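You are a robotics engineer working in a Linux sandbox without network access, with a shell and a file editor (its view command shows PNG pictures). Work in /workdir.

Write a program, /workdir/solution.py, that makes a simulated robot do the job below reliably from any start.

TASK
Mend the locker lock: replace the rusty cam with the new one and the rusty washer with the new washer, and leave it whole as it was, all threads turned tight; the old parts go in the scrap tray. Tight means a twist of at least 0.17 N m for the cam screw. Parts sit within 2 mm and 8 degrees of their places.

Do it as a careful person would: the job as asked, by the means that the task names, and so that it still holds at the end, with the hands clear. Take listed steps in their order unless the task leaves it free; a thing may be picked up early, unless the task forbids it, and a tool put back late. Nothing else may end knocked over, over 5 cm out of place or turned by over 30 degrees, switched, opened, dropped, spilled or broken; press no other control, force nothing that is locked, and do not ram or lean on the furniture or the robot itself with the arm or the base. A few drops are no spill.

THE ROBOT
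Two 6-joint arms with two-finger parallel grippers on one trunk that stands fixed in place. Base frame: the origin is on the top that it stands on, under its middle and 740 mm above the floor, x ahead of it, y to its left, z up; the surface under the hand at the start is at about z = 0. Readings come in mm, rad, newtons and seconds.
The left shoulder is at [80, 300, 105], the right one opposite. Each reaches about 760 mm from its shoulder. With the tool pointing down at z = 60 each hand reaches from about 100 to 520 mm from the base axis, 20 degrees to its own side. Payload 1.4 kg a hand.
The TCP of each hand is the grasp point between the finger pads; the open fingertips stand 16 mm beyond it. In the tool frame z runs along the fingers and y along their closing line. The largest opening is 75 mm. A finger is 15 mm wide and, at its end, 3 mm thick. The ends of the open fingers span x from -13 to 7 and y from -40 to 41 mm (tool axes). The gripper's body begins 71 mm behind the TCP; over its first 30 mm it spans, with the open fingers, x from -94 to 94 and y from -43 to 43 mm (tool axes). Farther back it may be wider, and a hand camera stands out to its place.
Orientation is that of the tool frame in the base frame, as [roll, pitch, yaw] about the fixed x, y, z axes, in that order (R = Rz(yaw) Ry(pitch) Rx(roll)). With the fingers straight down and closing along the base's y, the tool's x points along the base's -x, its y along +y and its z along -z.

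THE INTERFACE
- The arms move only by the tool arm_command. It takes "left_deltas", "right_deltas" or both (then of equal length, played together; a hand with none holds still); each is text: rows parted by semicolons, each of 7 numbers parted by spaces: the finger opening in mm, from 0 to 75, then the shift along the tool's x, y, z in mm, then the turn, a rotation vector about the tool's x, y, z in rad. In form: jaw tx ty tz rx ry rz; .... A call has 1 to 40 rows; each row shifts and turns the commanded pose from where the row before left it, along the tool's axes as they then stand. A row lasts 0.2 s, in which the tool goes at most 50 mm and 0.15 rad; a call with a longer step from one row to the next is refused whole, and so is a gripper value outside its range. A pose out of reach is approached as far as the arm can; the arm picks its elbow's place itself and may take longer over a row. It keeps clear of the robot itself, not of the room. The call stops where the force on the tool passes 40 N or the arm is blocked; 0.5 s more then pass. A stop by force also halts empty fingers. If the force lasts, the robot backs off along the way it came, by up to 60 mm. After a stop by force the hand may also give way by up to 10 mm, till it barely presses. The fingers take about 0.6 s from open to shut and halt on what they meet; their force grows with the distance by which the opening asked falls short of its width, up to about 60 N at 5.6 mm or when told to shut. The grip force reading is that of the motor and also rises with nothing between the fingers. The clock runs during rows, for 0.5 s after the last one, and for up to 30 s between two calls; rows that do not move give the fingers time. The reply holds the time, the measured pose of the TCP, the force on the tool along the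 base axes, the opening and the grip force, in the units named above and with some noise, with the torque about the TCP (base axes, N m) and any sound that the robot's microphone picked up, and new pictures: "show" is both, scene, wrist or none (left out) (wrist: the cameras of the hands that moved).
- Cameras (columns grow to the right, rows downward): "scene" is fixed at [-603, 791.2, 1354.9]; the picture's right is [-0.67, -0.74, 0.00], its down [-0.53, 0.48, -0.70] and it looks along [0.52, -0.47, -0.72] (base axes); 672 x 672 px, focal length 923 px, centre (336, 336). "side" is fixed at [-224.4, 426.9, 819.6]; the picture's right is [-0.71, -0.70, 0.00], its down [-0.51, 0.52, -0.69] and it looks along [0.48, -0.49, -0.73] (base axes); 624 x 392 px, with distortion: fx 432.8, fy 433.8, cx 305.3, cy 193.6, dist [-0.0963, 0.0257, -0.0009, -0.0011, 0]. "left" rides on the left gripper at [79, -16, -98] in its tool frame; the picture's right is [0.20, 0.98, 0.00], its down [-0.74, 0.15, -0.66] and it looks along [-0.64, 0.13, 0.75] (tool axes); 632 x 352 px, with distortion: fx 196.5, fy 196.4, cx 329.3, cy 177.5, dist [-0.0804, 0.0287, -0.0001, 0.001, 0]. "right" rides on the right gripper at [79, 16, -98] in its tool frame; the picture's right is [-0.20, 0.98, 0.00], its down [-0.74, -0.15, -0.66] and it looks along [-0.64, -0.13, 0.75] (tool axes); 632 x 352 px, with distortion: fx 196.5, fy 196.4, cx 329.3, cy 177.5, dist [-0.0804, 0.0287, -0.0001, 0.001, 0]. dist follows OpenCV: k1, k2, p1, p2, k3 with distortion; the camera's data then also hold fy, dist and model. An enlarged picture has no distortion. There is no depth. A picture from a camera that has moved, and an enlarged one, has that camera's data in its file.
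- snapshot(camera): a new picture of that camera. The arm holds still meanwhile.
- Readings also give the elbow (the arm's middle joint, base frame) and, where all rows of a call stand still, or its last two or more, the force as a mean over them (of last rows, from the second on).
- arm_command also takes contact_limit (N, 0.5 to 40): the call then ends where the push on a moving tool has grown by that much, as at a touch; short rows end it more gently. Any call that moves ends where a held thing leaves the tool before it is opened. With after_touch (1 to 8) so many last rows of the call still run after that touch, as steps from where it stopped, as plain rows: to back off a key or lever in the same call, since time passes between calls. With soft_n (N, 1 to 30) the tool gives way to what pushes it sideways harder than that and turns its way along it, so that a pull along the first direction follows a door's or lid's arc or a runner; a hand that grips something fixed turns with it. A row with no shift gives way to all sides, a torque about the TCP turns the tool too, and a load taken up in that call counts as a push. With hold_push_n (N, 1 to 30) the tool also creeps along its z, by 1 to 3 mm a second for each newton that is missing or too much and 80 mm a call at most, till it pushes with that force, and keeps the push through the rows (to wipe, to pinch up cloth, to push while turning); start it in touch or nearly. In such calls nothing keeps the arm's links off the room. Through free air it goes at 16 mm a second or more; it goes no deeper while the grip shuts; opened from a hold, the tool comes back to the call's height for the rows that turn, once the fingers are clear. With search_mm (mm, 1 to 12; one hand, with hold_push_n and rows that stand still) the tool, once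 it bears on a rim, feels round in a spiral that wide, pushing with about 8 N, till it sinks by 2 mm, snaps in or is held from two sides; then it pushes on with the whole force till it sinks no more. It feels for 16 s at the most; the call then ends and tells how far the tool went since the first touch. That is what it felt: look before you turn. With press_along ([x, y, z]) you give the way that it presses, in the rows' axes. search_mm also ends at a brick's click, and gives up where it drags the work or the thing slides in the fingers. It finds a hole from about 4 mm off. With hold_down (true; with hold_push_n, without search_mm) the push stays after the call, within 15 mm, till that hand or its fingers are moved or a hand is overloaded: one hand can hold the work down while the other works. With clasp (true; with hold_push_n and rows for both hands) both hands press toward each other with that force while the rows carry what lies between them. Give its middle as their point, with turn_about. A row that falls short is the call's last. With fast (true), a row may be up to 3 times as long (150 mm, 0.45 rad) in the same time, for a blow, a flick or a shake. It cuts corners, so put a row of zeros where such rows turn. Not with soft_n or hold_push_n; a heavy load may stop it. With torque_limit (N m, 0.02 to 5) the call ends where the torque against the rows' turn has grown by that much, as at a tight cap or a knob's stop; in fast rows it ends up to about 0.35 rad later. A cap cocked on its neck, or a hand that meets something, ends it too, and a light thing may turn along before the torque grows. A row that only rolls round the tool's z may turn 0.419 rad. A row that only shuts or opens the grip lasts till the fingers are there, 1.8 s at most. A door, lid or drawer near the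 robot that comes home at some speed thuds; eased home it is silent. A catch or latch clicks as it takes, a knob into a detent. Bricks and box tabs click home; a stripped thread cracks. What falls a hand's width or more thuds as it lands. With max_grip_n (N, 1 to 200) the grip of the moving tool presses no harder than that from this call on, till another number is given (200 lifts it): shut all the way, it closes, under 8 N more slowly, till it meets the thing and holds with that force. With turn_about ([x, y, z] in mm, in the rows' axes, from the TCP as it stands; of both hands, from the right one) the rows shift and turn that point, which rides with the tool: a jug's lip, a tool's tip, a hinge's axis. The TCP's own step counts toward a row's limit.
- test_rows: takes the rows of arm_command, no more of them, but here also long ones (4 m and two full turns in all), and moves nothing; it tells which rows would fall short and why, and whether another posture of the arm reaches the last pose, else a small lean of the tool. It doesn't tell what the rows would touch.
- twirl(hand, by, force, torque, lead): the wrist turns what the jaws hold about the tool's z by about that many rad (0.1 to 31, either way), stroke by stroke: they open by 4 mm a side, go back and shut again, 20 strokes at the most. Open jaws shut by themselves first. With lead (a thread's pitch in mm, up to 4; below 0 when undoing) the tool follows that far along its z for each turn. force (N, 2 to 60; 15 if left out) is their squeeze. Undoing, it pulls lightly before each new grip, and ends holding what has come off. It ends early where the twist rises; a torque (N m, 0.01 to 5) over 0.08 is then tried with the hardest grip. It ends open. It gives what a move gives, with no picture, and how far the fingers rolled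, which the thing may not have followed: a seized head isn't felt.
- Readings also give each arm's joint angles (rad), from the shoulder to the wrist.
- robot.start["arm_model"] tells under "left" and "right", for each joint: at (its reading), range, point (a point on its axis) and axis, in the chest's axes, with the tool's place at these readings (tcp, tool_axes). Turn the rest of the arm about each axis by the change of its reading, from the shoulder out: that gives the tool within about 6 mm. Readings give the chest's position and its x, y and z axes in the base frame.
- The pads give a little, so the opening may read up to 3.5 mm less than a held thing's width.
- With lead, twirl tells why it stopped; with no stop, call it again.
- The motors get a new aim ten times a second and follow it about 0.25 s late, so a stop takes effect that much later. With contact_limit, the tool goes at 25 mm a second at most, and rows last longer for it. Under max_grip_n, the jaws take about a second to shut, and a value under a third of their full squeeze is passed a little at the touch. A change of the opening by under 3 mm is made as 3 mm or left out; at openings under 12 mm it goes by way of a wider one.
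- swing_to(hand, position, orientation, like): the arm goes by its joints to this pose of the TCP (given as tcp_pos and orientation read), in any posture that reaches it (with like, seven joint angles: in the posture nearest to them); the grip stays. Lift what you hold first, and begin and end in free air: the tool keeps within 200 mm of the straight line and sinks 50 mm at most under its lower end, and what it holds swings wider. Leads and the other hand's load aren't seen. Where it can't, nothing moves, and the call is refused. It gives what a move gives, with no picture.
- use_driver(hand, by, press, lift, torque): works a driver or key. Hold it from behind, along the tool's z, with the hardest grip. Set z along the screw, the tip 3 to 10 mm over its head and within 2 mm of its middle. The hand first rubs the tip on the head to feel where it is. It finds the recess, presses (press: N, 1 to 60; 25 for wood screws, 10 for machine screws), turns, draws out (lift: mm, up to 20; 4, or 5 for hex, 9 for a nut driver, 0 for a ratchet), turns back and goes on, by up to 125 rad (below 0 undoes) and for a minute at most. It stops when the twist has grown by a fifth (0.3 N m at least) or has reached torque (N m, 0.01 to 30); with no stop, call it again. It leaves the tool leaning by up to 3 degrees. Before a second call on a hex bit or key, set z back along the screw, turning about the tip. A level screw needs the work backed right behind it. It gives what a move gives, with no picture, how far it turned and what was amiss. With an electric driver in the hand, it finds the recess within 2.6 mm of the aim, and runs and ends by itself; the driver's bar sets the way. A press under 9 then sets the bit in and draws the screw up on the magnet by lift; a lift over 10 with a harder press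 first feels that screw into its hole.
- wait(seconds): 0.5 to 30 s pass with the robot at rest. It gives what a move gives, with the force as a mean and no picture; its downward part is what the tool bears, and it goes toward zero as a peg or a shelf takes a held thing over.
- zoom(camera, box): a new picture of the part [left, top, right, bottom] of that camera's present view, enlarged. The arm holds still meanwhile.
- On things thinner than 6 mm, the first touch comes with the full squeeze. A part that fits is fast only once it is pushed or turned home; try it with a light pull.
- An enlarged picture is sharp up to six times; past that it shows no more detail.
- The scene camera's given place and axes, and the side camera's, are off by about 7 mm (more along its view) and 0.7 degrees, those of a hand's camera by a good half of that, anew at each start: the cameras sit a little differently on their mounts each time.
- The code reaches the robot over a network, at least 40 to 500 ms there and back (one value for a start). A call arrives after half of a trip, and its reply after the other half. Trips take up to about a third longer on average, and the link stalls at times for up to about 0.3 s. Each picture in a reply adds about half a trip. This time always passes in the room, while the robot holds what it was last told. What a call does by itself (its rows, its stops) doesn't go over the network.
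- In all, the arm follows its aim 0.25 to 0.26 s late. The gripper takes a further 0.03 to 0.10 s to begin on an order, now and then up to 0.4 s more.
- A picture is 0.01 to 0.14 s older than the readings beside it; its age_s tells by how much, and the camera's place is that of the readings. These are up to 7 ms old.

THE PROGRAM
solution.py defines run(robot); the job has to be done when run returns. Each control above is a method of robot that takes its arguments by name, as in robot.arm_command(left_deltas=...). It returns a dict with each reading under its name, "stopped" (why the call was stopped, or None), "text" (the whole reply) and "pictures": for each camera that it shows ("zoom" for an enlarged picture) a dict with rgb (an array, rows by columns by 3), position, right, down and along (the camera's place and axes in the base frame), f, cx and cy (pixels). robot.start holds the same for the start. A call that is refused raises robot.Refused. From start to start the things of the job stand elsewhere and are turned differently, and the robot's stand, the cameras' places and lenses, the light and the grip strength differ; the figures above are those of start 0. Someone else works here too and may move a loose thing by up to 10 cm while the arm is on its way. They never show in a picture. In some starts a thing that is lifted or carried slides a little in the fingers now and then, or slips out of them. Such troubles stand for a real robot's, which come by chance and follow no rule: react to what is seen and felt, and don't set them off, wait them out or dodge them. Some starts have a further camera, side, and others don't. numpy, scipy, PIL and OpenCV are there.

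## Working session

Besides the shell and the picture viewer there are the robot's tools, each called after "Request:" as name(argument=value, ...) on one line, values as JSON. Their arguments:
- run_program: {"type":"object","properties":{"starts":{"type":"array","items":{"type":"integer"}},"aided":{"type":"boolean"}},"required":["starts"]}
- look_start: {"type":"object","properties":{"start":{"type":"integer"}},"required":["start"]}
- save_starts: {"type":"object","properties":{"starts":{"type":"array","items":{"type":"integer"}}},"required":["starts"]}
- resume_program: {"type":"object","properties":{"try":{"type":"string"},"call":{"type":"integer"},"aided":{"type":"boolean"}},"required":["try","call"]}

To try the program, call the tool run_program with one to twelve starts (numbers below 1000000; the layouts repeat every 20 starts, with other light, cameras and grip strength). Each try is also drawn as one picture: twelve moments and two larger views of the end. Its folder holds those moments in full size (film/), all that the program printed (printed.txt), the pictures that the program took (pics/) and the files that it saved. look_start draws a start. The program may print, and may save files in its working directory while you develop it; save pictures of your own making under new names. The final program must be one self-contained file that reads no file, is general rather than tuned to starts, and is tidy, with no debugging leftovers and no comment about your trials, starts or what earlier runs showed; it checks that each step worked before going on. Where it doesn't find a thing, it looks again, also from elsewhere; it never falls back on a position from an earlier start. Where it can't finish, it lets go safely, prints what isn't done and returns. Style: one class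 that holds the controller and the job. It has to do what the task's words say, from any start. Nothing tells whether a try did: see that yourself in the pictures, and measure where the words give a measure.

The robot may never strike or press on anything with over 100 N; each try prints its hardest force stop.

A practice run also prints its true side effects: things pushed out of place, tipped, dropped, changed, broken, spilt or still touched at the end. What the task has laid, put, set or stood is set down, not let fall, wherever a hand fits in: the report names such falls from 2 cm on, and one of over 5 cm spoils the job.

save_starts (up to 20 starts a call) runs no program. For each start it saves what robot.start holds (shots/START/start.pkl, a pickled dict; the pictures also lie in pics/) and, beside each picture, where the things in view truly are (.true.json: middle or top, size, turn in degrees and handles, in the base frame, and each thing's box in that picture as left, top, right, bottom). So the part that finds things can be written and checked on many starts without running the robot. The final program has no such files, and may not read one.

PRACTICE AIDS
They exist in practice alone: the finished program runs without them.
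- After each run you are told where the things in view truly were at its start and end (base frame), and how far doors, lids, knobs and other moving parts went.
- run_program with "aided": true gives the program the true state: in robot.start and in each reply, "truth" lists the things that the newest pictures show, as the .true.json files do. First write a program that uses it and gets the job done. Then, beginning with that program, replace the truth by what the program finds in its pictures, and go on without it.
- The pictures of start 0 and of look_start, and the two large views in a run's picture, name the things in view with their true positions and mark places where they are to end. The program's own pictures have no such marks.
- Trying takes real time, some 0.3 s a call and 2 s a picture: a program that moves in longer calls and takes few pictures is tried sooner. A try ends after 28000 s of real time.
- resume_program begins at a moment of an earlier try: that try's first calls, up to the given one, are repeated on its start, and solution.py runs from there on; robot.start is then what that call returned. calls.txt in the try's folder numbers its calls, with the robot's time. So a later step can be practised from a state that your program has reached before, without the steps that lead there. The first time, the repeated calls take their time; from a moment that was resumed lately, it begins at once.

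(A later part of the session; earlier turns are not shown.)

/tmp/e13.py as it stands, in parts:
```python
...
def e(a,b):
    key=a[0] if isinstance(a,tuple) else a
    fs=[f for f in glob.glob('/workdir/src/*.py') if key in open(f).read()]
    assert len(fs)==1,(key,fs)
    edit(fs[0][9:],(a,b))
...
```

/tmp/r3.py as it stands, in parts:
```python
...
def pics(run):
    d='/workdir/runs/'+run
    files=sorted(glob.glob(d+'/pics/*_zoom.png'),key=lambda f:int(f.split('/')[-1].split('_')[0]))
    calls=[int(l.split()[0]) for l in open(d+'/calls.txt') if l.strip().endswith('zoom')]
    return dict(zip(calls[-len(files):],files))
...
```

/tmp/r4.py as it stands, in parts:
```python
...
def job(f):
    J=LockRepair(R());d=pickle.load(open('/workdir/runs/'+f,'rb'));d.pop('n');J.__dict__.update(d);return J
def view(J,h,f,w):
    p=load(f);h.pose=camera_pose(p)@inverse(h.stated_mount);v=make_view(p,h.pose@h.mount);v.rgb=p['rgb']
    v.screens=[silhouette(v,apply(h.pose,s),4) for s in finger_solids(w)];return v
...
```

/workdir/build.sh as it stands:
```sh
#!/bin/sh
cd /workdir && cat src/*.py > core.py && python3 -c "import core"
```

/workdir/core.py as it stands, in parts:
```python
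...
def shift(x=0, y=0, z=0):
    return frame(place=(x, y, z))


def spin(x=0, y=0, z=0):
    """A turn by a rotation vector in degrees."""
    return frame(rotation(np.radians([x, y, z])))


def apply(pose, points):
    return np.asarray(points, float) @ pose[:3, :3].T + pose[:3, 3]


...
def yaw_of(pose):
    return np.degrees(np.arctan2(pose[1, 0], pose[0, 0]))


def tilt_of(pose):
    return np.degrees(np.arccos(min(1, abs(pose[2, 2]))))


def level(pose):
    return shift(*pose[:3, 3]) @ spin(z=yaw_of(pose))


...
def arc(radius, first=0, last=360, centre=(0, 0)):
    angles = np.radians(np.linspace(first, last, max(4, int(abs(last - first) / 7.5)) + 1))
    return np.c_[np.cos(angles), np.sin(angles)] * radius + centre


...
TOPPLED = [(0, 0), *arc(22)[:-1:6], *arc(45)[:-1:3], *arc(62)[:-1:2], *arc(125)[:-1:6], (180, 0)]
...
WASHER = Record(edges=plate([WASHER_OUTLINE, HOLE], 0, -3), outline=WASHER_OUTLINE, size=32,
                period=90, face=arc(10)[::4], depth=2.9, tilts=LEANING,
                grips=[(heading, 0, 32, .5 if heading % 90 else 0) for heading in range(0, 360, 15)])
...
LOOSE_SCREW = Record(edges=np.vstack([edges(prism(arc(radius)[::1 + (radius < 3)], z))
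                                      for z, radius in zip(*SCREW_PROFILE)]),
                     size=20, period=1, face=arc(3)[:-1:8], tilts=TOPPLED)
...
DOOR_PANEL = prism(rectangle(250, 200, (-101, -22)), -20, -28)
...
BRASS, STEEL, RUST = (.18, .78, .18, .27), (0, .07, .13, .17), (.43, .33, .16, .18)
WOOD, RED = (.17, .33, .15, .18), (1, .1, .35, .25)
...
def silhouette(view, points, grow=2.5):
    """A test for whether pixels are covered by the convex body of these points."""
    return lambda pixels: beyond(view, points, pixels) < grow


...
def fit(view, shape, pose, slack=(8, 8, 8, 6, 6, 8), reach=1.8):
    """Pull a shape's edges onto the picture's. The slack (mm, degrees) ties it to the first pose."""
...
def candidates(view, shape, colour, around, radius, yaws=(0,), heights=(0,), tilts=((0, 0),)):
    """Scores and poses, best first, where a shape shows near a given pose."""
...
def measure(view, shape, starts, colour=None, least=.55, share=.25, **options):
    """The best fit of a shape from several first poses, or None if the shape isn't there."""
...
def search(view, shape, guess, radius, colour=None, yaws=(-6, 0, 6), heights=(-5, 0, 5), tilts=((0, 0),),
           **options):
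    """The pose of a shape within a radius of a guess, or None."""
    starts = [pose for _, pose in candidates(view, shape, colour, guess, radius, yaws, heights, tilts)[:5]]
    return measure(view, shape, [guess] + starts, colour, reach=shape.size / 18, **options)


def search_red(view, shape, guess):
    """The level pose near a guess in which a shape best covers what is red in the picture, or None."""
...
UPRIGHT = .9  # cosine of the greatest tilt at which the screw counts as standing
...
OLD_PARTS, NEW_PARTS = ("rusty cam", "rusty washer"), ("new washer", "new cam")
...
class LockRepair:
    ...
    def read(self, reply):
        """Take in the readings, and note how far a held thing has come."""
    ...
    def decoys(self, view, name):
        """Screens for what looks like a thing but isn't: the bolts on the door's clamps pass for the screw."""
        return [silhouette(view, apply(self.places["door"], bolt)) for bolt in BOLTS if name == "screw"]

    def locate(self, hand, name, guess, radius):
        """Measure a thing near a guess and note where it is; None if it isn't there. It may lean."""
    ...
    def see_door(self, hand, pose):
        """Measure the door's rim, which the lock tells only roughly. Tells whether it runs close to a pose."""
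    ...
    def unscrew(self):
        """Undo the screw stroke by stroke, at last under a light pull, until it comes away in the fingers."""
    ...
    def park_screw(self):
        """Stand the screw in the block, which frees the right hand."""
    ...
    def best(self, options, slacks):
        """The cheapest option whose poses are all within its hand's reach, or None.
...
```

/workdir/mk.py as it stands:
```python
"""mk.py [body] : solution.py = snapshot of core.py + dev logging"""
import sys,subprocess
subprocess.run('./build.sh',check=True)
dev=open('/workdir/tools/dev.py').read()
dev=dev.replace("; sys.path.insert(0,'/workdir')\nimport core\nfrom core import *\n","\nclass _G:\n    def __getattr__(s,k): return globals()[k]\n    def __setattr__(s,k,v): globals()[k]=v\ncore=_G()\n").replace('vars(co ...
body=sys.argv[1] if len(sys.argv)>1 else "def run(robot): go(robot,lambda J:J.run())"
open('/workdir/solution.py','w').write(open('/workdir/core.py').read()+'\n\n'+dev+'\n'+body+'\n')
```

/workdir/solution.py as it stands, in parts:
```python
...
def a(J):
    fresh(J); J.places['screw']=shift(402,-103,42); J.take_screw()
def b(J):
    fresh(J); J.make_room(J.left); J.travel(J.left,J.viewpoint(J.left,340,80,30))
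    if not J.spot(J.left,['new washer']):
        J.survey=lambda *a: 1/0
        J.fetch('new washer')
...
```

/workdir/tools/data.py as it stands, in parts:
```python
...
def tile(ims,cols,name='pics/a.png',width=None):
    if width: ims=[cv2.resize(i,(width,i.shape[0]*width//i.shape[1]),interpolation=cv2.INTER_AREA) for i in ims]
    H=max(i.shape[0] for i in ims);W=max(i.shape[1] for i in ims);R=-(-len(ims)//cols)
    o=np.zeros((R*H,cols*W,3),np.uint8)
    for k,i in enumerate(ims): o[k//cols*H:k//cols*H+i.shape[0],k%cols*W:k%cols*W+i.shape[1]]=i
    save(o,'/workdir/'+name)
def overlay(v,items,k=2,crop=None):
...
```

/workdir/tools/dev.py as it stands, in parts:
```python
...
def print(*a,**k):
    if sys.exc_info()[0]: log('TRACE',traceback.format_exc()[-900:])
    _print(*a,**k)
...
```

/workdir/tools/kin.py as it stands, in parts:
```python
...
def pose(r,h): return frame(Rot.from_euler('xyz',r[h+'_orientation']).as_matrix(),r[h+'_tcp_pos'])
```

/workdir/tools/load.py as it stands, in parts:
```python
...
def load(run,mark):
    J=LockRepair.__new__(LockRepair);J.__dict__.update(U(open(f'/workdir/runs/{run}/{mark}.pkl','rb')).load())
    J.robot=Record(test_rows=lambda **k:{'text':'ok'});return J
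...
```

```bash
cd /workdir; cut -c1-140 runs/078_start188/log.txt | head -50; echo; cut -c1-120 runs/079_start183/log.txt | head -70
```

```text
240   fit WASHER NO 0.46 0.72 [ 311.94 -125.02   -2.59] yaw 78.5 [1.  7.6]
241   fit ? OK 0.88 0.67 [ 296.57 -100.52   44.94] yaw 87.7 [ 1.5 -1.1]
240   fit WASHER NO 0.54 0.61 [ 311.87 -124.82   -2.36] yaw 79.3 [1.1 7.5]
240   fit WASHER NO 0.50 0.73 [ 311.49 -120.92    0.82] yaw 84.1 [ 0.4 -9.9]
242   fit WASHER NO 0.27 0.66 [345.04  31.6  -16.42] yaw 36.6 [-7.5 -3.7]
242   fit WASHER NO 0.26 0.69 [343.57  29.99 -14.25] yaw 19.7 [ -9.2 -21.9]
243   fit WASHER NO 0.23 0.53 [306.91 116.24  16.18] yaw 75.5 [-5.3  1.1]
243   fit WASHER NO 0.25 0.71 [313.12 118.66   0.5 ] yaw 53.7 [ -4.4 -29.3]

159   fit LOOSE_SCREW NO 0.53 0.70 [ 401.61 -104.11   34.78] yaw -0.0 [-6.8  2.3]
159   fit LOOSE_SCREW OK 0.61 0.71 [ 402.96 -107.27   40.85] yaw 9.4 [ 41.4 -11. ]
159 find ['right', 'screw'] ->  w 60.1 24.1 t 389.2
160   fit ? OK 0.87 0.43 [ 403.02 -109.34   42.92] yaw 94.8 [ 0.2 -0.2]
162   fit LOOSE_SCREW NO 0.39 0.75 [ 402.95 -114.18   24.83] yaw -3.5 [ 40.8 -14.1]
162   fit LOOSE_SCREW NO 0.42 0.72 [ 398.81 -109.94   30.21] yaw 1.1 [-3.4 49.1]
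167   fit LOOSE_SCREW NO 0.45 0.75 [ 401.24 -111.97   29.61] yaw -3.5 [40.7 -9.8]
167   fit LOOSE_SCREW NO 0.51 0.54 [ 405.45 -117.33   20.85] yaw -174.5 [44.8  5. ]
168   fit LOOSE_SCREW NO 0.50 0.74 [ 409.66 -116.82   13.94] yaw -4.6 [38.4 -9.1]
168   fit LOOSE_SCREW NO 0.52 0.55 [ 412.09 -116.91    6.33] yaw 3.1 [-1.1  0.3]
169   fit LOOSE_SCREW NO 0.45 0.76 [ 384.69 -113.34   60.29] yaw -2.0 [45.7 -8.9]
169   fit LOOSE_SCREW NO 0.50 0.55 [ 392.33 -108.79   46.47] yaw 3.6 [-1.9 -1.3]
171   fit LOOSE_SCREW NO 0.36 0.69 [ 406.29 -114.48   19.62] yaw 0.3 [-0.5 -2.9]
171   fit LOOSE_SCREW NO 0.39 0.54 [ 401.49 -116.47   30.51] yaw -180.0 [47.7 -0.9]
172   fit LOOSE_SCREW NO 0.20 0.72 [ 237.92 -305.23   11.31] yaw -0.1 [-0.4  0.5]
172   fit LOOSE_SCREW NO 0.31 0.57 [ 243.17 -300.11   19.43] yaw -3.3 [ -3.5 -45.5]
173   fit LOOSE_SCREW NO 0.25 0.73 [436.43  -3.76   2.69] yaw 0.1 [ 5.2 -3.5]
173   fit LOOSE_SCREW NO 0.32 0.76 [436.77  -1.07   2.99] yaw 6.1 [-10.8  50.9]
176   fit LOOSE_SCREW NO 0.38 0.72 [275.21 -24.65  53.09] yaw -0.2 [-3.   0.6]
176   fit LOOSE_SCREW NO 0.39 0.69 [277.18 -22.54  51.44] yaw -2.6 [-13.6 -14.9]
177   fit LOOSE_SCREW NO 0.38 0.72 [269.04 -30.1   59.41] yaw -0.0 [-0.9  1.4]
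177   fit LOOSE_SCREW NO 0.45 0.76 [275.46 -29.79  50.79] yaw -179.8 [-44.9  -1.5]
178   fit LOOSE_SCREW NO 0.43 0.73 [ 455.29 -379.39   52.23] yaw -0.4 [-3.8 -4.2]
178   fit LOOSE_SCREW NO 0.55 0.55 [ 448.94 -375.41   55.26] yaw -179.3 [48.2 -0.2]
179   fit LOOSE_SCREW NO 0.24 0.72 [ 110.02 -403.17   28.59] yaw -0.0 [-0.2 -2.6]
179   fit LOOSE_SCREW NO 0.26 0.70 [ 110.61 -384.39   46.28] yaw 2.8 [-17.3  16.1]
180   fit LOOSE_SCREW NO 0.43 0.71 [283.8  -47.17  51.88] yaw 0.1 [ 4.9 -0. ]
180   fit LOOSE_SCREW NO 0.37 0.70 [264.16 -36.74  68.75] yaw 0.0 [-40.6  -0.8]
183   fit LOOSE_SCREW NO 0.32 0.72 [298.16 -27.54  35.62] yaw -0.1 [4.4 4.6]
183   fit LOOSE_SCREW NO 0.36 0.77 [301.92 -41.48  28.07] yaw 9.6 [-14.6  49.5]
184   fit LOOSE_SCREW NO 0.37 0.72 [281.51 -54.68  44.98] yaw -0.3 [0.6 0.5]
184   fit LOOSE_SCREW NO 0.36 0.77 [281.   -57.31  48.53] yaw -73.4 [-34.8 -34. ]
185   fit LOOSE_SCREW NO 0.26 0.70 [ 242.52 -278.58   37.7 ] yaw 1.1 [-5.2 -7. ]
185   fit LOOSE_SCREW NO 0.30 0.76 [ 243.8  -287.91   23.4 ] yaw 4.2 [  9.1 -48.8]
186   fit LOOSE_SCREW NO 0.27 0.72 [ 467.96 -238.52    9.64] yaw -0.1 [-3.3 -0.9]
186   fit LOOSE_SCREW NO 0.33 0.71 [ 467.58 -242.41    5.05] yaw -0.0 [40.1  3.9]
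189   fit LOOSE_SCREW NO 0.37 0.71 [317.21  -7.77  37.67] yaw 0.0 [-3.4  2.5]
189   fit LOOSE_SCREW NO 0.44 0.57 [287.75 -44.94  63.36] yaw -179.7 [47.   0.6]
190   fit LOOSE_SCREW NO 0.35 0.73 [240.76 116.29  59.2 ] yaw -0.2 [2.8 2.2]
190   fit LOOSE_SCREW NO 0.43 0.58 [242.29 119.38  55.94] yaw -2.5 [ 2.8 47.2]
191   fit LOOSE_SCREW NO 0.29 0.73 [178.16 107.52  -0.41] yaw 0.0 [5.6 3.9]
191   fit LOOSE_SCREW NO 0.31 0.75 [178.12 108.9   -1.36] yaw 0.6 [-1.8 21.3]
192   fit LOOSE_SCREW NO 0.34 0.73 [ 458.72 -305.73   59.42] yaw -0.1 [4.6 2.5]
192   fit LOOSE_SCREW NO 0.39 0.56 [ 470.31 -311.52   50.65] yaw -179.6 [45.7  0.5]
193   fit LOOSE_SCREW NO 0.23 0.72 [ 422.58 -241.74   63.  ] yaw 0.2 [-2.2  4. ]
193   fit LOOSE_SCREW NO 0.28 0.69 [ 441.14 -248.18   54.23] yaw -13.8 [47.8 16.3]
197   fit LOOSE_SCREW NO 0.31 0.72 [272.92 173.36   1.61] yaw 0.4 [ 5.9 -0.5]
197   fit LOOSE_SCREW NO 0.33 0.59 [260.49 168.93  26.46] yaw 3.8 [  5.2 -33.4]
198   fit LOOSE_SCREW NO 0.27 0.72 [314.37 -46.71  38.72] yaw -0.0 [ 3.9 -1. ]
198   fit LOOSE_SCREW NO 0.40 0.62 [329.54 -61.82  24.08] yaw 75.6 [ 33.  -33.5]
199   fit LOOSE_SCREW NO 0.35 0.72 [232.6  268.3   67.55] yaw 0.8 [ 0.9 -2.5]
199   fit LOOSE_SCREW NO 0.35 0.72 [232.6  268.3   67.55] yaw 0.8 [ 0.9 -2.5]
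200   fit LOOSE_SCREW NO 0.24 0.70 [189.94 110.66  -4.85] yaw 0.9 [ -1.4 -12.5]
200   fit LOOSE_SCREW NO 0.21 0.71 [187.96 113.48  13.62] yaw 12.0 [-43.3  11.9]
201   fit LOOSE_SCREW NO 0.36 0.72 [248.69 306.38  24.37] yaw -0.1 [ 1.6 -1.6]
201   fit LOOSE_SCREW NO 0.45 0.77 [257.92 331.4    0.51] yaw -0.2 [50.5  0.4]
204   fit LOOSE_SCREW NO 0.20 0.69 [266.63 170.87  10.83] yaw -2.7 [-1.7  2.2]
204   fit LOOSE_SCREW NO 0.28 0.57 [262.72 170.07  13.2 ] yaw 0.9 [ 0.1 -1.6]
205   fit LOOSE_SCREW NO 0.31 0.72 [285.85  -0.59  56.02] yaw 0.8 [-1.8 -0.5]
205   fit LOOSE_SCREW NO 0.39 0.56 [305.58 -32.96  50.15] yaw 75.2 [ 35.2 -32.4]
206   fit LOOSE_SCREW NO 0.33 0.71 [282.    10.58  66.71] yaw 0.4 [ 1.6 -2.4]
206   fit LOOSE_SCREW NO 0.33 0.71 [281.53  11.43  68.86] yaw -0.6 [-0.1 -0.1]
207   fit LOOSE_SCREW NO 0.26 0.73 [370.39  16.2   23.95] yaw 0.3 [-4.2 -0.1]
207   fit LOOSE_SCREW NO 0.36 0.76 [382.12  -0.82   1.46] yaw -26.4 [46.9 22.9]
208   fit LOOSE_SCREW NO 0.29 0.72 [404.5    6.59  49.82] yaw -0.3 [-4.9 -0.2]
208   fit LOOSE_SCREW NO 0.34 0.76 [417.96  -5.63  31.41] yaw 2.4 [-2.9 48. ]
211   fit LOOSE_SCREW NO 0.21 0.68 [265.07 167.1   12.06] yaw 0.2 [-0.2 -5.4]
211   fit LOOSE_SCREW NO 0.34 0.63 [273.54 165.37   4.12] yaw 5.5 [  6.8 -44.7]
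212   fit LOOSE_SCREW NO 0.30 0.73 [337.85 -88.38   1.1 ] yaw 0.2 [ 6.  -4.1]
212   fit LOOSE_SCREW NO 0.46 0.57 [336.16 -81.99  11.06] yaw 73.0 [ 33.4 -34.5]
```

```bash
cd /workdir; cat > /tmp/r6.py <<'E'
exec(open('/tmp/r4.py').read().split("if __name__=='__main__':\n    J")[0])
ims=[]
def show(v,shape,pose,r):
    ims.append(overlay(v,[(shape,pose)],2,(pose[:3,3],r)))
J=job('075_start183/unscrew.pkl');h=J.right
def files(run): return sorted(glob.glob(f'/workdir/runs/{run}/pics/*_zoom.png'),key=lambda f:int(f.split('/')[-1].split('_')[0]))
F=files('079_start183');truth=np.array([401.,-112,39])
for k in (2,3,4,6):
    v=view(J,h,F[k],24);best=[]
    t=time.time()
    for hs in (-8,0,8):
      for s,p in candidates(v,LOOSE_SCREW,None,shift(*truth),14,(0,),(hs,),[*arc(62)[:-1:2]])[:6]:
        f=fit(v,LOOSE_SCREW,p,reach=1);best.append((f.score,s,f.pose))
    best.sort(key=lambda e:-e[0]);print(k,v.focal,[(round(a,2),round(float(s),2),p[:3,3],np.degrees(np.arcsin(p[:2,2]))) for a,s,p in best[:2]],time.time()-t)
    show(v,LOOSE_SCREW,best[0][2],16)
J=job('075_start188/park_screw.pkl');h=J.left
F=files('078_start188');v=view(J,h,F[1],42);g=shift(311,-114,6)
for s,p in candidates(v,WASHER,BRASS,g,20,range(0,90,10),(-10,0,10))[:5]:
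    f=fit(v,WASHER,p,reach=32/18);print(round(s,2),p[:3,3],round(yaw_of(p)),round(f.score,2),f.pose[:3,3],round(yaw_of(f.pose)),round(tilt_of(f.pose)))
show(v,WASHER,f.pose,30)
f=fit(v,WASHER,shift(312.8,-124.4,-2.1)@spin(z=88));print(f.score,f.pose[:3,3],yaw_of(f.pose),tilt_of(f.pose));show(v,WASHER,f.pose,30)
tile(ims,3,'pics/a.png')
E
python3 /tmp/r6.py
```

```text
2 963.3 [(np.float64(0.44), 0.48, array([ 387.8, -113.1,   42.8]), array([59.2, 13.7])), (np.float64(0.43), 0.48, array([ 387.6, -113.7,   32.7]), array([-58.2, -10.3]))] 0.6485447883605957
3 542.0 [(np.float64(0.59), 0.49, array([ 390.2, -115.8,   26.6]), array([-52., -29.])), (np.float64(0.59), 0.48, array([ 390.2, -115.7,   36.8]), array([67.7,  5.2]))] 0.5397672653198242
4 595.4 [(np.float64(0.53), 0.4, array([ 384.3, -112.9,   56. ]), array([ 41.2, -38.2])), (np.float64(0.52), 0.52, array([ 386.8, -117.9,   34.7]), array([-60.2,  -7.2]))] 0.5375347137451172
6 186.3 [(np.float64(0.7), 0.51, array([ 387.2, -119.9,   45.3]), array([66.2,  4. ])), (np.float64(0.69), 0.5, array([ 388.5, -120.5,   42.3]), array([66.1,  4.3]))] 0.529125452041626
0.54 [ 312.5 -125.6   -4. ] 50 0.38 [ 313.5 -129.9   -8.6] 51 6
0.54 [ 312.5 -125.6   -4. ] 10 0.4 [ 311.5 -123.1   -0.6] 8 5
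0.53 [ 312.5 -125.6   -4. ] 0 0.46 [ 311.8 -124.6   -2.3] -9 7
0.53 [ 312.5 -125.6   -4. ] 20 0.31 [ 312.8 -127.    -5.3] 19 5
0.53 [ 310.3 -113.3    6. ] 10 0.31 [ 311.9 -119.5   -0.8] 10 3
0.742534191577029 [ 311.9 -125.8   -2.6] 80.81264987431844 1.3771309450494202
```

View /workdir/pics/a.png

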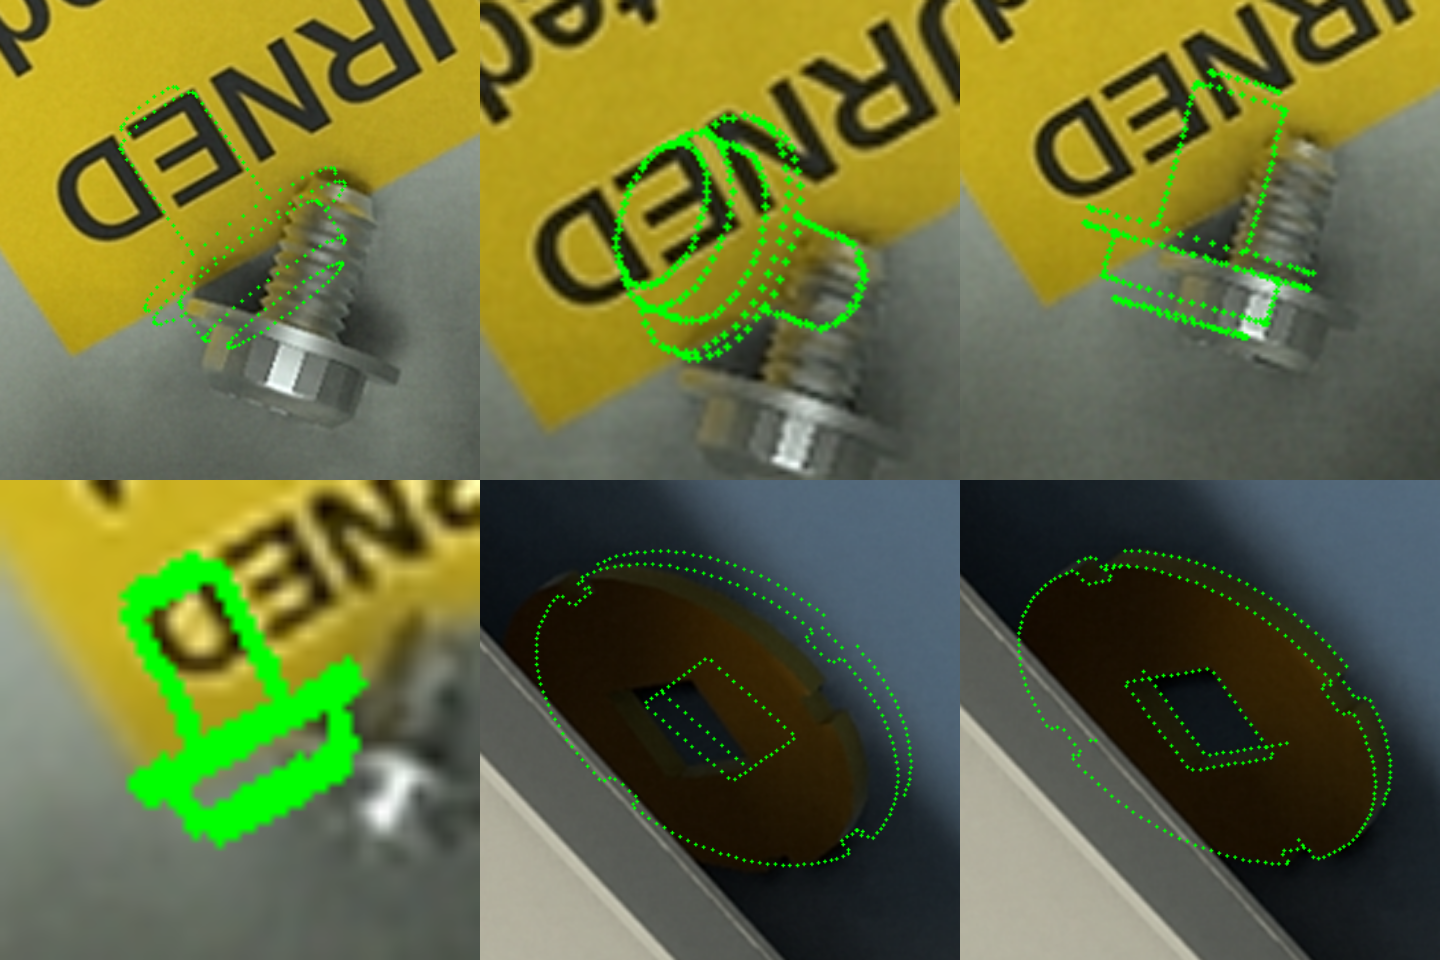

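```bash
cd /workdir; cat > /tmp/r7.py <<'E'
exec(open('/tmp/r6.py').read().split("for k in (2,3,4,6)")[0])
for k,g in ((2,(403,-107,41)),(3,(403,-107,41)),(4,(403,-107,14)),(7,(401,-111,39))):
    v=view(J,h,F[k],24);t=time.time();best=[]
    C=candidates(v,LOOSE_SCREW,STEEL,shift(*g),24,(0,),(-8,4),TOPPLED)
    for i,(s,p) in enumerate(C[:30]):
        f=fit(v,LOOSE_SCREW,p,reach=20/18);best.append((f.score,s,f.pose,i,p))
    best.sort(key=lambda e:-e[0]);print(k,v.focal,time.time()-t)
    for a,s,p,i,p0 in best[:4]: print('   ',round(a,2),round(float(s),2),i,p[:3,3],round(tilt_of(p)),p[:3,2].round(1),'from',round(tilt_of(p0)))
    show(v,LOOSE_SCREW,best[0][2],16)
tile(ims,4,'pics/a.png',380)
E
python3 /tmp/r7.py
```

```text
2 963.3 0.9602937698364258
    0.62 0.45 23 [ 392.5 -111.7   47.9] 62 [ 0.6 -0.6  0.5] from 62
    0.51 0.45 28 [ 401.1 -116.1   24.7] 43 [ 0.3 -0.6  0.7] from 45
    0.47 0.48 11 [ 400.7 -113.2   30.7] 57 [-0.7 -0.4  0.5] from 62
    0.44 0.45 22 [ 401.2 -114.2   27.1] 57 [ 0.5  0.7 -0.5] from 55
3 542.0 0.910773515701294
    0.62 0.44 21 [ 397.5 -114.7   33.8] 62 [ 0.6 -0.6  0.5] from 62
    0.6 0.44 22 [ 392.3 -111.9   45.6] 64 [ 0.6 -0.6  0.4] from 62
    0.53 0.44 25 [ 401.6 -113.5   28.7] 49 [-0.7 -0.3  0.7] from 45
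    0.52 0.49 0 [ 405.4 -117.4   20.8] 52 [ 0.8  0.1 -0.6] from 55
4 595.4 0.9167966842651367
    0.57 0.46 19 [ 413.1 -119.9    4.2] 7 [ 0.1  0.1 -1. ] from 0
    0.54 0.47 13 [ 408.4 -115.8    8.3] 56 [0.3 0.8 0.6] from 62
    0.53 0.48 9 [ 412.  -117.     6.5] 26 [ 0.4 -0.2  0.9] from 22
    0.52 0.49 3 [ 416.6 -118.7    0.2] 23 [0.4 0.  0.9] from 22
7 1139.8 0.9593510627746582
    0.48 0.48 8 [ 398.3 -115.1   31.7] 62 [ 0.6 -0.6  0.5] from 62
    0.44 0.47 16 [ 392.6 -112.5   44. ] 23 [-0.1 -0.4  0.9] from 22
    0.43 0.48 13 [ 404.4 -114.6   21.6] 50 [-0.5 -0.6  0.6] from 45
    0.42 0.46 24 [ 400.2 -113.6   31.3] 21 [ 0.3 -0.2  0.9] from 22
```

View /workdir/pics/a.png

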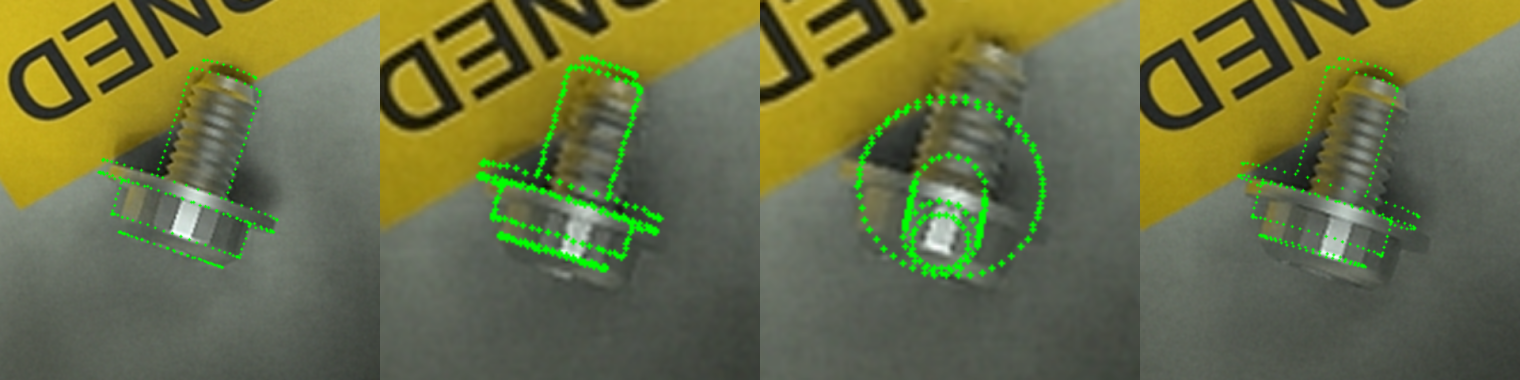

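```bash
cd /workdir; cat > /tmp/r8.py <<'E'
exec(open('/tmp/r6.py').read().split("for k in (2,3,4,6)")[0])
FT=pickle.load(open('/workdir/runs/079_start183/fits.pkl','rb'))[0]
n0=FT[0][0];ns=sorted({x[0] for x in FT if x[1]=='LOOSE_SCREW'})
Z=pics('079_start183');K=sorted(Z);off=K[0]-n0
def deep(v,g,r):
    C=candidates(v,LOOSE_SCREW,STEEL,g,r,(0,),(-8,-2,4),TOPPLED)
    fs=sorted((fit(v,LOOSE_SCREW,p,reach=20/18) for s,p in C[:45]),key=lambda f:-f.score)
    gs=[fit(v,LOOSE_SCREW,shift(*v.pose[:3,:2]@d)@f.pose,reach=.7) for f in fs[:3] for d in [(0,0),*arc(1.2)[:-1:8]]]
    return fs[0],max(gs,key=lambda f:f.score)
for n in ns[:22]:
    x=[x for x in FT if x[0]==n][-1];f=Z.get(n+off)
    if f is None: continue
    v=view(J,h,f,24)
    if np.abs(v.pose-x[2]).max()>.1: print(n,'mismatch');continue
    g=x[3][:3,3].copy()
    if np.linalg.norm(g[:2]-(401,-112))<22: g=np.array([401,-112,40.])
    v.screens+=J.decoys(v,'screw');t=time.time();a,b=deep(v,shift(*g),18)
    print(n,round(v.focal),round(a.score,2),round(b.score,2),b.pose[:3,3],b.pose[:3,2].round(1),round(time.time()-t,1))
    if len(ims)<8: show(v,LOOSE_SCREW,b.pose,16)
tile(ims,4,'pics/a.png',300)
E
timeout 200 python3 /tmp/r8.py
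```

```text
159 531 0.67 0.67 [ 402.8 -105.5   39. ] [ 0.6 -0.6  0.5] 1.9
162 963 0.47 0.57 [ 393.5 -111.8   43.7] [ 0.6 -0.6  0.5] 2.0
167 542 0.62 0.65 [ 397.3 -114.    38.1] [ 0.6 -0.6  0.5] 1.9
168 595 0.62 0.68 [ 397.8 -114.1   37.1] [ 0.6 -0.6  0.5] 1.9
169 498 0.61 0.69 [ 390.5 -112.7   49.3] [ 0.6 -0.6  0.4] 1.9
171 1140 0.48 0.62 [ 397.4 -113.9   38. ] [ 0.6 -0.6  0.5] 2.1
172 990 0.39 0.39 [ 243.2 -285.7   31.5] [-0.9 -0.1  0.4] 1.9
173 1075 0.35 0.4 [421.7  -9.7  22.7] [-0.1  0.9  0.3] 2.1
176 1098 0.43 0.43 [291.6  -8.2  34.2] [-0.3 -0.8  0.5] 1.9
177 1083 0.42 0.44 [276.2 -29.1  49.8] [-0.8 -0.  -0.6] 1.9
178 1078 0.54 0.55 [ 450.1 -376.1   54.6] [ 0.8 -0.  -0.5] 2.0
179 914 0.31 0.35 [ 110.  -385.2   46.6] [ 0.7 -0.5  0.5] 1.9
180 1097 0.49 0.49 [257.  -57.5  79.5] [ 0.1  0.8 -0.6] 1.9
183 1088 0.39 0.4 [290.4 -37.8  10.1] [-0.6 -0.5 -0.5] 2.0
184 1071 0.41 0.42 [289.4 -54.8  43.2] [ 0.9 -0.  -0.5] 1.9
185 1050 0.45 0.45 [ 243.6 -288.7   20.7] [ 0.1 -0.9  0.5] 2.0
186 1156 0.42 0.42 [ 480.  -259.     1.6] [ 0.1 -0.9  0.4] 1.9
189 1158 0.49 0.49 [286.8 -51.   70. ] [ 0.9  0.1 -0.5] 1.9
190 1114 0.45 0.46 [240.1 117.9  57. ] [-0.1  0.8 -0.6] 1.9
191 1106 0.37 0.42 [179.6 107.2  -1.3] [-0.4  0.6  0.7] 2.0
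192 1073 0.46 0.47 [ 490.1 -321.3   37.1] [ 0.8  0.1 -0.6] 1.9
193 1093 0.41 0.41 [ 435.9 -249.6   47.3] [ 0.1 -0.9  0.4] 2.0
```

View /workdir/pics/a.png

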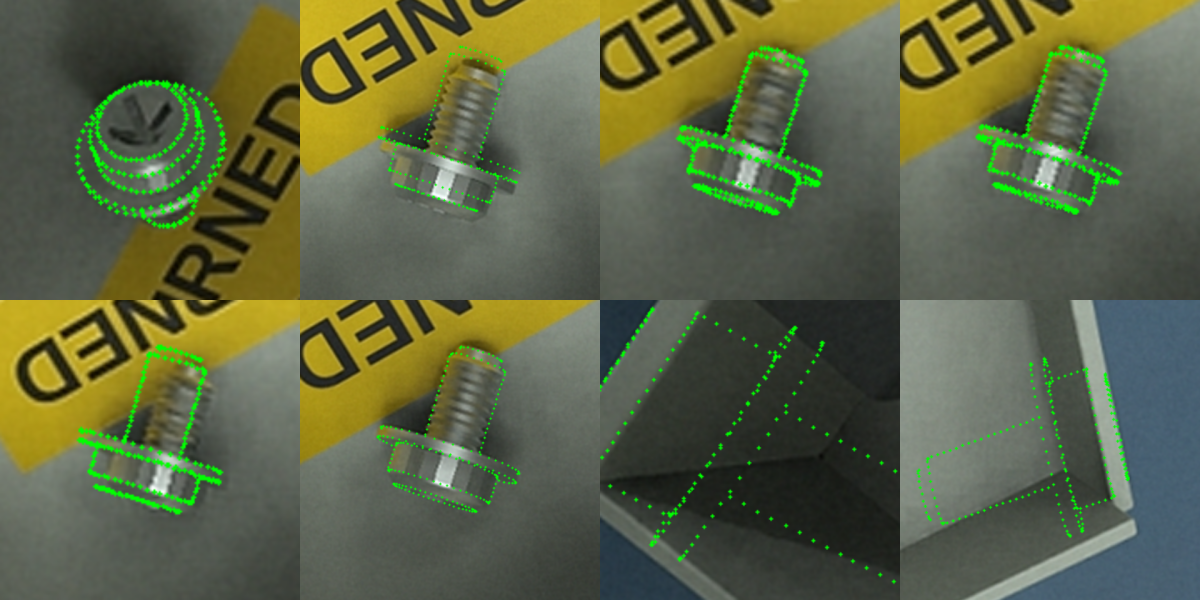

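```bash
cd /workdir; cat > /tmp/e16.py <<'E'
exec(open('/tmp/e13.py').read().split("e('''DRAG")[0])
e('''def search(view, shape, guess, radius, colour=None, yaws=(-6, 0, 6), heights=(-5, 0, 5), tilts=((0, 0),),
           **options):
    """The pose of a shape within a radius of a guess, or None."""
    starts = [pose for _, pose in candidates(view, shape, colour, guess, radius, yaws, heights, tilts)[:5]]
    return measure(view, shape, [guess] + starts, colour, reach=shape.size / 18, **options)
''','''def search(view, shape, guess, radius, colour=None, yaws=(-6, 0, 6), heights=(-5, 0, 5), **options):
    """The pose of a shape within a radius of a guess, or None."""
    starts = [pose for _, pose in candidates(view, shape, colour, guess, radius, yaws, heights)[:5]]
    return measure(view, shape, [guess] + starts, colour, reach=shape.size / 18, **options)


def search_hard(view, shape, guess, radius, colour, yaws, heights, tilts=((0, 0),), **options):
    """A slower search for a shape that shows poorly: from many first poses, then again around the best."""
    starts = [pose for _, pose in candidates(view, shape, colour, guess, radius, yaws, heights, tilts)[:45]]
    fits = sorted((fit(view, shape, pose, reach=shape.size / 18) for pose in [guess] + starts),
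                  key=lambda each: -each.score)
    starts = [shift(*view.pose[:3, :2] @ aside) @ each.pose
              for each in fits[:3] for aside in ((0, 0), *arc(1.2)[:-1:8])]
    return measure(view, shape, starts, colour, reach=.7, **options)
''')
e(('''        if pose is None:
            pose = search_red(''','''        if pose is None or not -25'''),'''        toppled = shape is LOOSE_SCREW and guess[2, 2] < UPRIGHT
        if colour is RED:
            pose = search_red(view, shape, guess)
        elif pose is None and not (toppled and anew):
            pose = (search_hard if toppled else search)(view, shape, guess, radius, colour, yaws, steps,
                                                        least=least)
        if pose is None and name in OLD_PARTS + NEW_PARTS and guess[2, 3] < 25 and self.see_door(hand, guess):
            past = Record(**vars(view))
            past.screens = view.screens + [silhouette(view, apply(self.places["door"], DOOR_PANEL))]
            pose = search_hard(past, shape, guess, radius, colour, yaws, steps, least=.64, share=.3)
        if pose is None and anew and len(heights) > 1:
            pose = search_hard(view, shape, level(guess), radius, colour, yaws, (-8, -2, 4), shape.tilts,
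                               least=.56 if shape is LOOSE_SCREW else .6)
''')
E
python3 /tmp/e16.py; ./build.sh; awk 'length>112' core.py; cat > /tmp/r9.py <<'E'
exec(open('/tmp/r5.py').read().split("A=pics(")[0])
def files(run): return sorted(glob.glob(f'/workdir/runs/{run}/pics/*_zoom.png'),key=lambda f:int(f.split('/')[-1].split('_')[0]))
F=files('078_start188')
J.look=lambda hand,point=None,span=0: view(J,h,F[2] if point is None else F[1],42)
t=time.time();J.locate(h,'new washer',shift(311,-114,6),20);print(time.time()-t)
for f,g in ((F[3],(339,39,6)),(F[4],(311,120,6))):
    J.look=lambda hand,point=None,span=0: view(J,h,f,42)
    t=time.time();J.locate(h,'new washer',shift(*g),20);print(time.time()-t)
E
python3 /tmp/r9.py;  python3 mk.py "def fresh(J):
    J.failed=[]
    for h in J.hands: h.held=None
    J.read(J.robot.wait(seconds=.5))
    for h in J.hands: h.jaw=round(h.width)
    J.aim_here()
    J.survey=lambda *a: 1/0
def a(J):
    fresh(J); J.places['screw']=shift(402,-103,42); J.take_screw()
def b(J):
    fresh(J); J.make_room(J.left); J.travel(J.left,J.viewpoint(J.left,340,80,30))
    if not J.spot(J.left,['new washer']):
        J.fetch('new washer')
def run(robot):
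    if robot.start['right_gripper_width']<40: go(robot,a,'/workdir/runs/075_start183/unscrew.pkl')
    else: go(robot,b,'/workdir/runs/075_start188/park_screw.pkl')"
```

```text
     32 0.46 0.72 [ 311.8 -124.6   -2.3] 7 False
     60 0.88 0.67 [298.1 -98.8  45. ] 2 True
     32 0.84 0.62 [ 311.9 -125.8   -2.6] 1 True
1.6992485523223877
     32 0.25 0.67 [341.5  35.7  -6.8] 4 False
     32 0.29 0.72 [343.5  29.7 -13.7] 26 False
2.218637704849243
     32 0.24 0.69 [308.4 116.5   6.8] 14 False
     32 0.29 0.71 [307.3 117.   10.4] 30 False
2.090357542037964
```

Request:
resume_program(try="074_start188", call=225)

```text
start 188: the program ran to its end; ended at 529 s after 7 calls; force stops 0; side effects: none; picture: runs/080_start188/film.png
truly, at the start (base frame, mm): new washer middle [238.0, -83.0, 2.0], turned -9.0 degrees; new cam middle [122.0, 30.0, 18.0], turned -108.0 degrees; cam screw middle [250.0, -140.0, 57.0], turned -90.0 degrees; rusty cam middle [250.0, -129.0, 58.0], turned -90.0 degrees; rusty washer middle [250.0, -140.0, 55.0], turned -90.0 degrees; scrap tray top [359.0, 221.0, 4.0], turned -103.0 degrees; red scrap tray middle [359.0, 221.0, 15.0], turned -103.0 degrees; leaflet middle [532.0, -248.0, 133.0], turned -94.0 degrees; cross screwdriver middle [339.0, 24.0, 15.0], turned -69.0 degrees; spares board middle [135.0, -10.0, 10.0], turned -108.0 degrees
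truly, at the end (base frame, mm): new washer middle [316.0, -133.0, 2.0], turned -8.0 degrees; new cam middle [122.0, 30.0, 18.0], turned -108.0 degrees; cam screw middle [167.0, -19.0, 18.0], turned 7.0 degrees; rusty cam middle [361.0, 245.0, 6.0], turned -11.0 degrees; rusty washer middle [355.0, 203.0, 6.0], turned -31.0 degrees; scrap tray top [359.0, 221.0, 4.0], turned -103.0 degrees; cross screwdriver middle [339.0, 24.0, 15.0], turned -69.0 degrees; red scrap tray middle [359.0, 221.0, 15.0], turned -103.0 degrees; leaflet middle [532.0, -248.0, 133.0], turned -94.0 degrees; spares board middle [135.0, -10.0, 10.0], turned -108.0 degrees
Traceback (most recent call last):
  File "solution.py", line 1959, in go
    try: body(J)
         ~~~~^^^
  File "solution.py", line 1975, in b
    J.fetch('new washer')
    ~~~~~~~^^^^^^^^^^^^^^
  File "solution.py", line 1580, in fetch
    self.drag_clear(name)
    ~~~~~~~~~~~~~~~^^^^^^
  File "solution.py", line 1905, in drag_clear
    s.nd=getattr(s,'nd',0)+1;s.mark('drag%d'%s.nd)
                             ~~~~~~^^^^^^^^^^^^^^^
  File "solution.py", line 1879, in mark
    pickle.dump(d,open(name+'.pkl','wb'));log(s.robot.n,'MARK',name,s.robot.last['time_s'])
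    ~~~~~~~~~~~^^^^^^^^^^^^^^^^^^^^^^^^^^
AttributeError: Can't get local object 'fresh.<locals>.<lambda>'
```

Request:
resume_program(try="074_start183", call=196)

```text
start 183: the program ran to its end; ended at 547 s after 106 calls; force stops 1, the hardest at 40 N; side effects: none; picture: runs/081_start183/film.png
truly, at the start (base frame, mm): new washer middle [187.0, 101.0, 2.0], turned -68.0 degrees; new cam middle [268.0, 174.0, 18.0], turned -98.0 degrees; cam screw middle [300.0, -40.0, 57.0], turned -90.0 degrees; rusty cam middle [300.0, -29.0, 58.0], turned -90.0 degrees; rusty washer middle [300.0, -40.0, 55.0], turned -90.0 degrees; scrap tray top [301.0, 326.0, 4.0], turned -69.0 degrees; red scrap tray middle [301.0, 326.0, 15.0], turned -69.0 degrees; leaflet middle [574.0, -256.0, 133.0], turned -97.0 degrees; spares board middle [288.0, 137.0, 10.0], turned -98.0 degrees; cross screwdriver middle [383.0, 75.0, 15.0], turned -89.0 degrees
truly, at the end (base frame, mm): new washer middle [187.0, 101.0, 2.0], turned -68.0 degrees; new cam middle [268.0, 174.0, 18.0], turned -98.0 degrees; cam screw middle [416.0, -105.0, 38.0], turned -68.0 degrees; rusty cam middle [300.0, -30.0, 59.0], turned -90.0 degrees; rusty washer middle [300.0, -40.0, 56.0], turned -90.0 degrees; scrap tray top [301.0, 326.0, 4.0], turned -69.0 degrees; red scrap tray middle [301.0, 326.0, 15.0], turned -69.0 degrees; leaflet middle [574.0, -256.0, 133.0], turned -97.0 degrees; cross screwdriver middle [383.0, 75.0, 15.0], turned -89.0 degrees; spares board middle [288.0, 137.0, 10.0], turned -98.0 degrees
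Traceback (most recent call last):
  File "solution.py", line 1959, in go
    try: body(J)
         ~~~~^^^
  File "solution.py", line 1971, in a
    fresh(J); J.places['screw']=shift(402,-103,42); J.take_screw()
                                                    ~~~~~~~~~~~~^^
  File "solution.py", line 1901, in f
    r=getattr(LockRepair,name)(s,*a);s.mark('_'.join([name,*a]).replace(' ','_'));return r
  File "solution.py", line 1332, in take_screw
    raise RuntimeError("the screw can't be taken up")
<run_path>.RuntimeError: the screw can't be taken up
```

```bash
cd /workdir; cut -c1-140 runs/080_start188/log.txt | head -50; echo; cut -c1-120 runs/081_start183/log.txt | head -60
```

```text
240   fit WASHER OK 0.73 0.73 [ 312.52 -124.95   -1.87] yaw -9.1 [ 0.3 -1.5]
240   plan right cost 187.5 h90 l10 open 46 slack 15
TRACE Traceback (most recent call last):
  File "solution.py", line 1959, in go
    try: body(J)
         ~~~~^^^
  File "solution.py", line 1975, in b
    J.fetch('new washer')
    ~~~~~~~^^^^^^^^^^^^^^
  File "solution.py", line 1580, in fetch
    self.drag_clear(name)
    ~~~~~~~~~~~~~~~^^^^^^
  File "solution.py", line 1905, in drag_clear
    s.nd=getattr(s,'nd',0)+1;s.mark('drag%d'%s.nd)
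                             ~~~~~~^^^^^^^^^^^^^^^
  File "solution.py", line 1879, in mark
    pickle.dump(d,open(name+'.pkl','wb'));log(s.robot.n,'MARK',name,s.robot.last['time_s'])
    ~~~~~~~~~~~^^^^^^^^^^^^^^^^^^^^^^^^^^
AttributeError: Can't get local object 'fresh.<locals>.<lambda>'


159   fit LOOSE_SCREW NO 0.53 0.70 [ 401.61 -104.11   34.78] yaw -0.0 [-6.8  2.3]
159   fit LOOSE_SCREW OK 0.67 0.72 [ 402.8  -105.43   38.89] yaw 18.3 [ 35.5 -35. ]
159 find ['right', 'screw'] ->  w 60.1 24.1 t 389.2
160   fit ? OK 0.88 0.43 [ 402.87 -107.82   42.92] yaw 94.8 [-0.2 -0.1]
162   fit LOOSE_SCREW OK 0.64 0.71 [ 402.67 -105.16   42.04] yaw 14.6 [ 36.2 -35.5]
165   trim True 2 [ 2.5  0.6 -8.9] -> [ 0.46  0.15 -0.13] [ 0.5 -0.6 -0.1]
166   fit LOOSE_SCREW OK 0.59 0.70 [ 401.48 -106.26   41.39] yaw 9.8 [ 35.6 -34.9]
168   trim True 2 [ -1.3  -1.6 -10.8] -> [ 1.34 -1.24 -0.07] [ 0.9 -1.3 -0. ]
169   fit LOOSE_SCREW OK 0.61 0.69 [ 401.09 -105.18   41.88] yaw 11.7 [ 34.7 -36. ]
172   trim True 3 [-0.1 -0.8 -8. ] -> [ 0.88 -0.33 -0.48] [ 0.6 -1.7 -0.1]
180 let_go ['right', 24] ->  w 60.1 24.5 t 432.6
180 upend ['.', '.'] ->  w 60.1 24.5 t 432.6
185   fit LOOSE_SCREW OK 0.82 0.65 [ 403.72 -106.31   38.51] yaw 17.1 [-52.6   3.9]
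185 find ['right', 'screw'] ->  w 60.1 24.5 t 436.5
186   fit ? OK 0.90 0.82 [ 396.64 -117.04   43.97] yaw 95.6 [ 0.  -0.7]
188   fit LOOSE_SCREW OK 0.76 0.72 [ 403.96 -107.96   38.11] yaw -98.0 [-51.8   3.3]
191   trim True 2 [-0.4 -0.3 -8.3] -> [-0.29  0.1  -0.88] [ 0.8 -0.7 -0.1]
192   fit LOOSE_SCREW OK 0.71 0.72 [ 401.04 -107.7    38.68] yaw -98.6 [-51.6   2.1]
194   trim True 2 [ -3.5   0.1 -10.7] -> [0.6  0.57 1.49] [ 1.1 -1.8 -0.1]
195   fit LOOSE_SCREW OK 0.66 0.70 [ 401.42 -107.46   39.21] yaw -103.4 [-51.7   2.4]
209   trim False 14 [ 1.1  0.3 -6.7] -> [ 1.79 -0.2  -4.28] [ 1.1 -1.9 -0.2]
212 let_go ['right', 24] ->  w 60.1 24.5 t 476.7
212 upend ['.', '.'] ->  w 60.1 24.5 t 476.7
217   fit LOOSE_SCREW OK 0.76 0.65 [ 403.   -105.85   38.02] yaw -98.9 [-52.1   2.7]
217 find ['right', 'screw'] ->  w 60.1 24.5 t 480.9
218   fit ? OK 0.80 0.73 [ 396.94 -114.59   43.7 ] yaw 96.1 [0.4 0.5]
220   fit LOOSE_SCREW OK 0.76 0.72 [ 403.19 -106.98   38.21] yaw -97.7 [-51.8   2.7]
225   trim True 4 [-0.3  0.4 -6.2] -> [-0.54  0.66 -0.98] [ 0.3 -0.8  0. ]
226   fit LOOSE_SCREW OK 0.71 0.71 [ 401.75 -107.82   38.91] yaw -101.6 [-51.8   3.3]
228   trim True 2 [ -1.9  -0.5 -10.5] -> [-0.27  1.18  1.31] [ 0.9 -1.9 -0.2]
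229   fit LOOSE_SCREW OK 0.67 0.70 [ 400.61 -108.44   39.41] yaw -102.7 [-51.8   2.6]
241   trim True 12 [-1.4  0.2 -6.7] -> [ 1.08  0.09 -2.7 ] [ 1.  -2.6 -0.1]
242 STOP stopped in row 1 (right hand): the force on the tool passed its limit at 40 N (the readings are from after the
251 let_go ['right', 24] ->  w 60.1 24.1 t 539.7
251 upend ['.', '.'] ->  w 60.1 24.1 t 539.7
256   fit LOOSE_SCREW OK 0.77 0.55 [421.24 -94.08  40.32] yaw -78.4 [-51.4 -21.9]
256 find ['right', 'screw'] ->  w 60.1 24.1 t 543.6
257   fit ? OK 0.80 0.64 [421.58 -99.43  43.18] yaw 94.6 [2.4 1.3]
UNFINISHED the screw can't be taken up ['_run_code', '<module>', 'run', 'go', 'a', 'f', 'take_screw']
TRACE Traceback (most recent call last):
  File "solution.py", line 1959, in go
    try: body(J)
         ~~~~^^^
  File "solution.py", line 1971, in a
    fresh(J); J.places['screw']=shift(402,-103,42); J.take_screw()
                                                    ~~~~~~~~~~~~^^
  File "solution.py", line 1901, in f
    r=getattr(LockRepair,name)(s,*a);s.mark('_'.join([name,*a]).replace(' ','_'));return r
  File "solution.py", line 1332, in take_screw
    raise RuntimeError("the screw can't be taken up")
<run_path>.RuntimeError: the screw can't be taken up
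```

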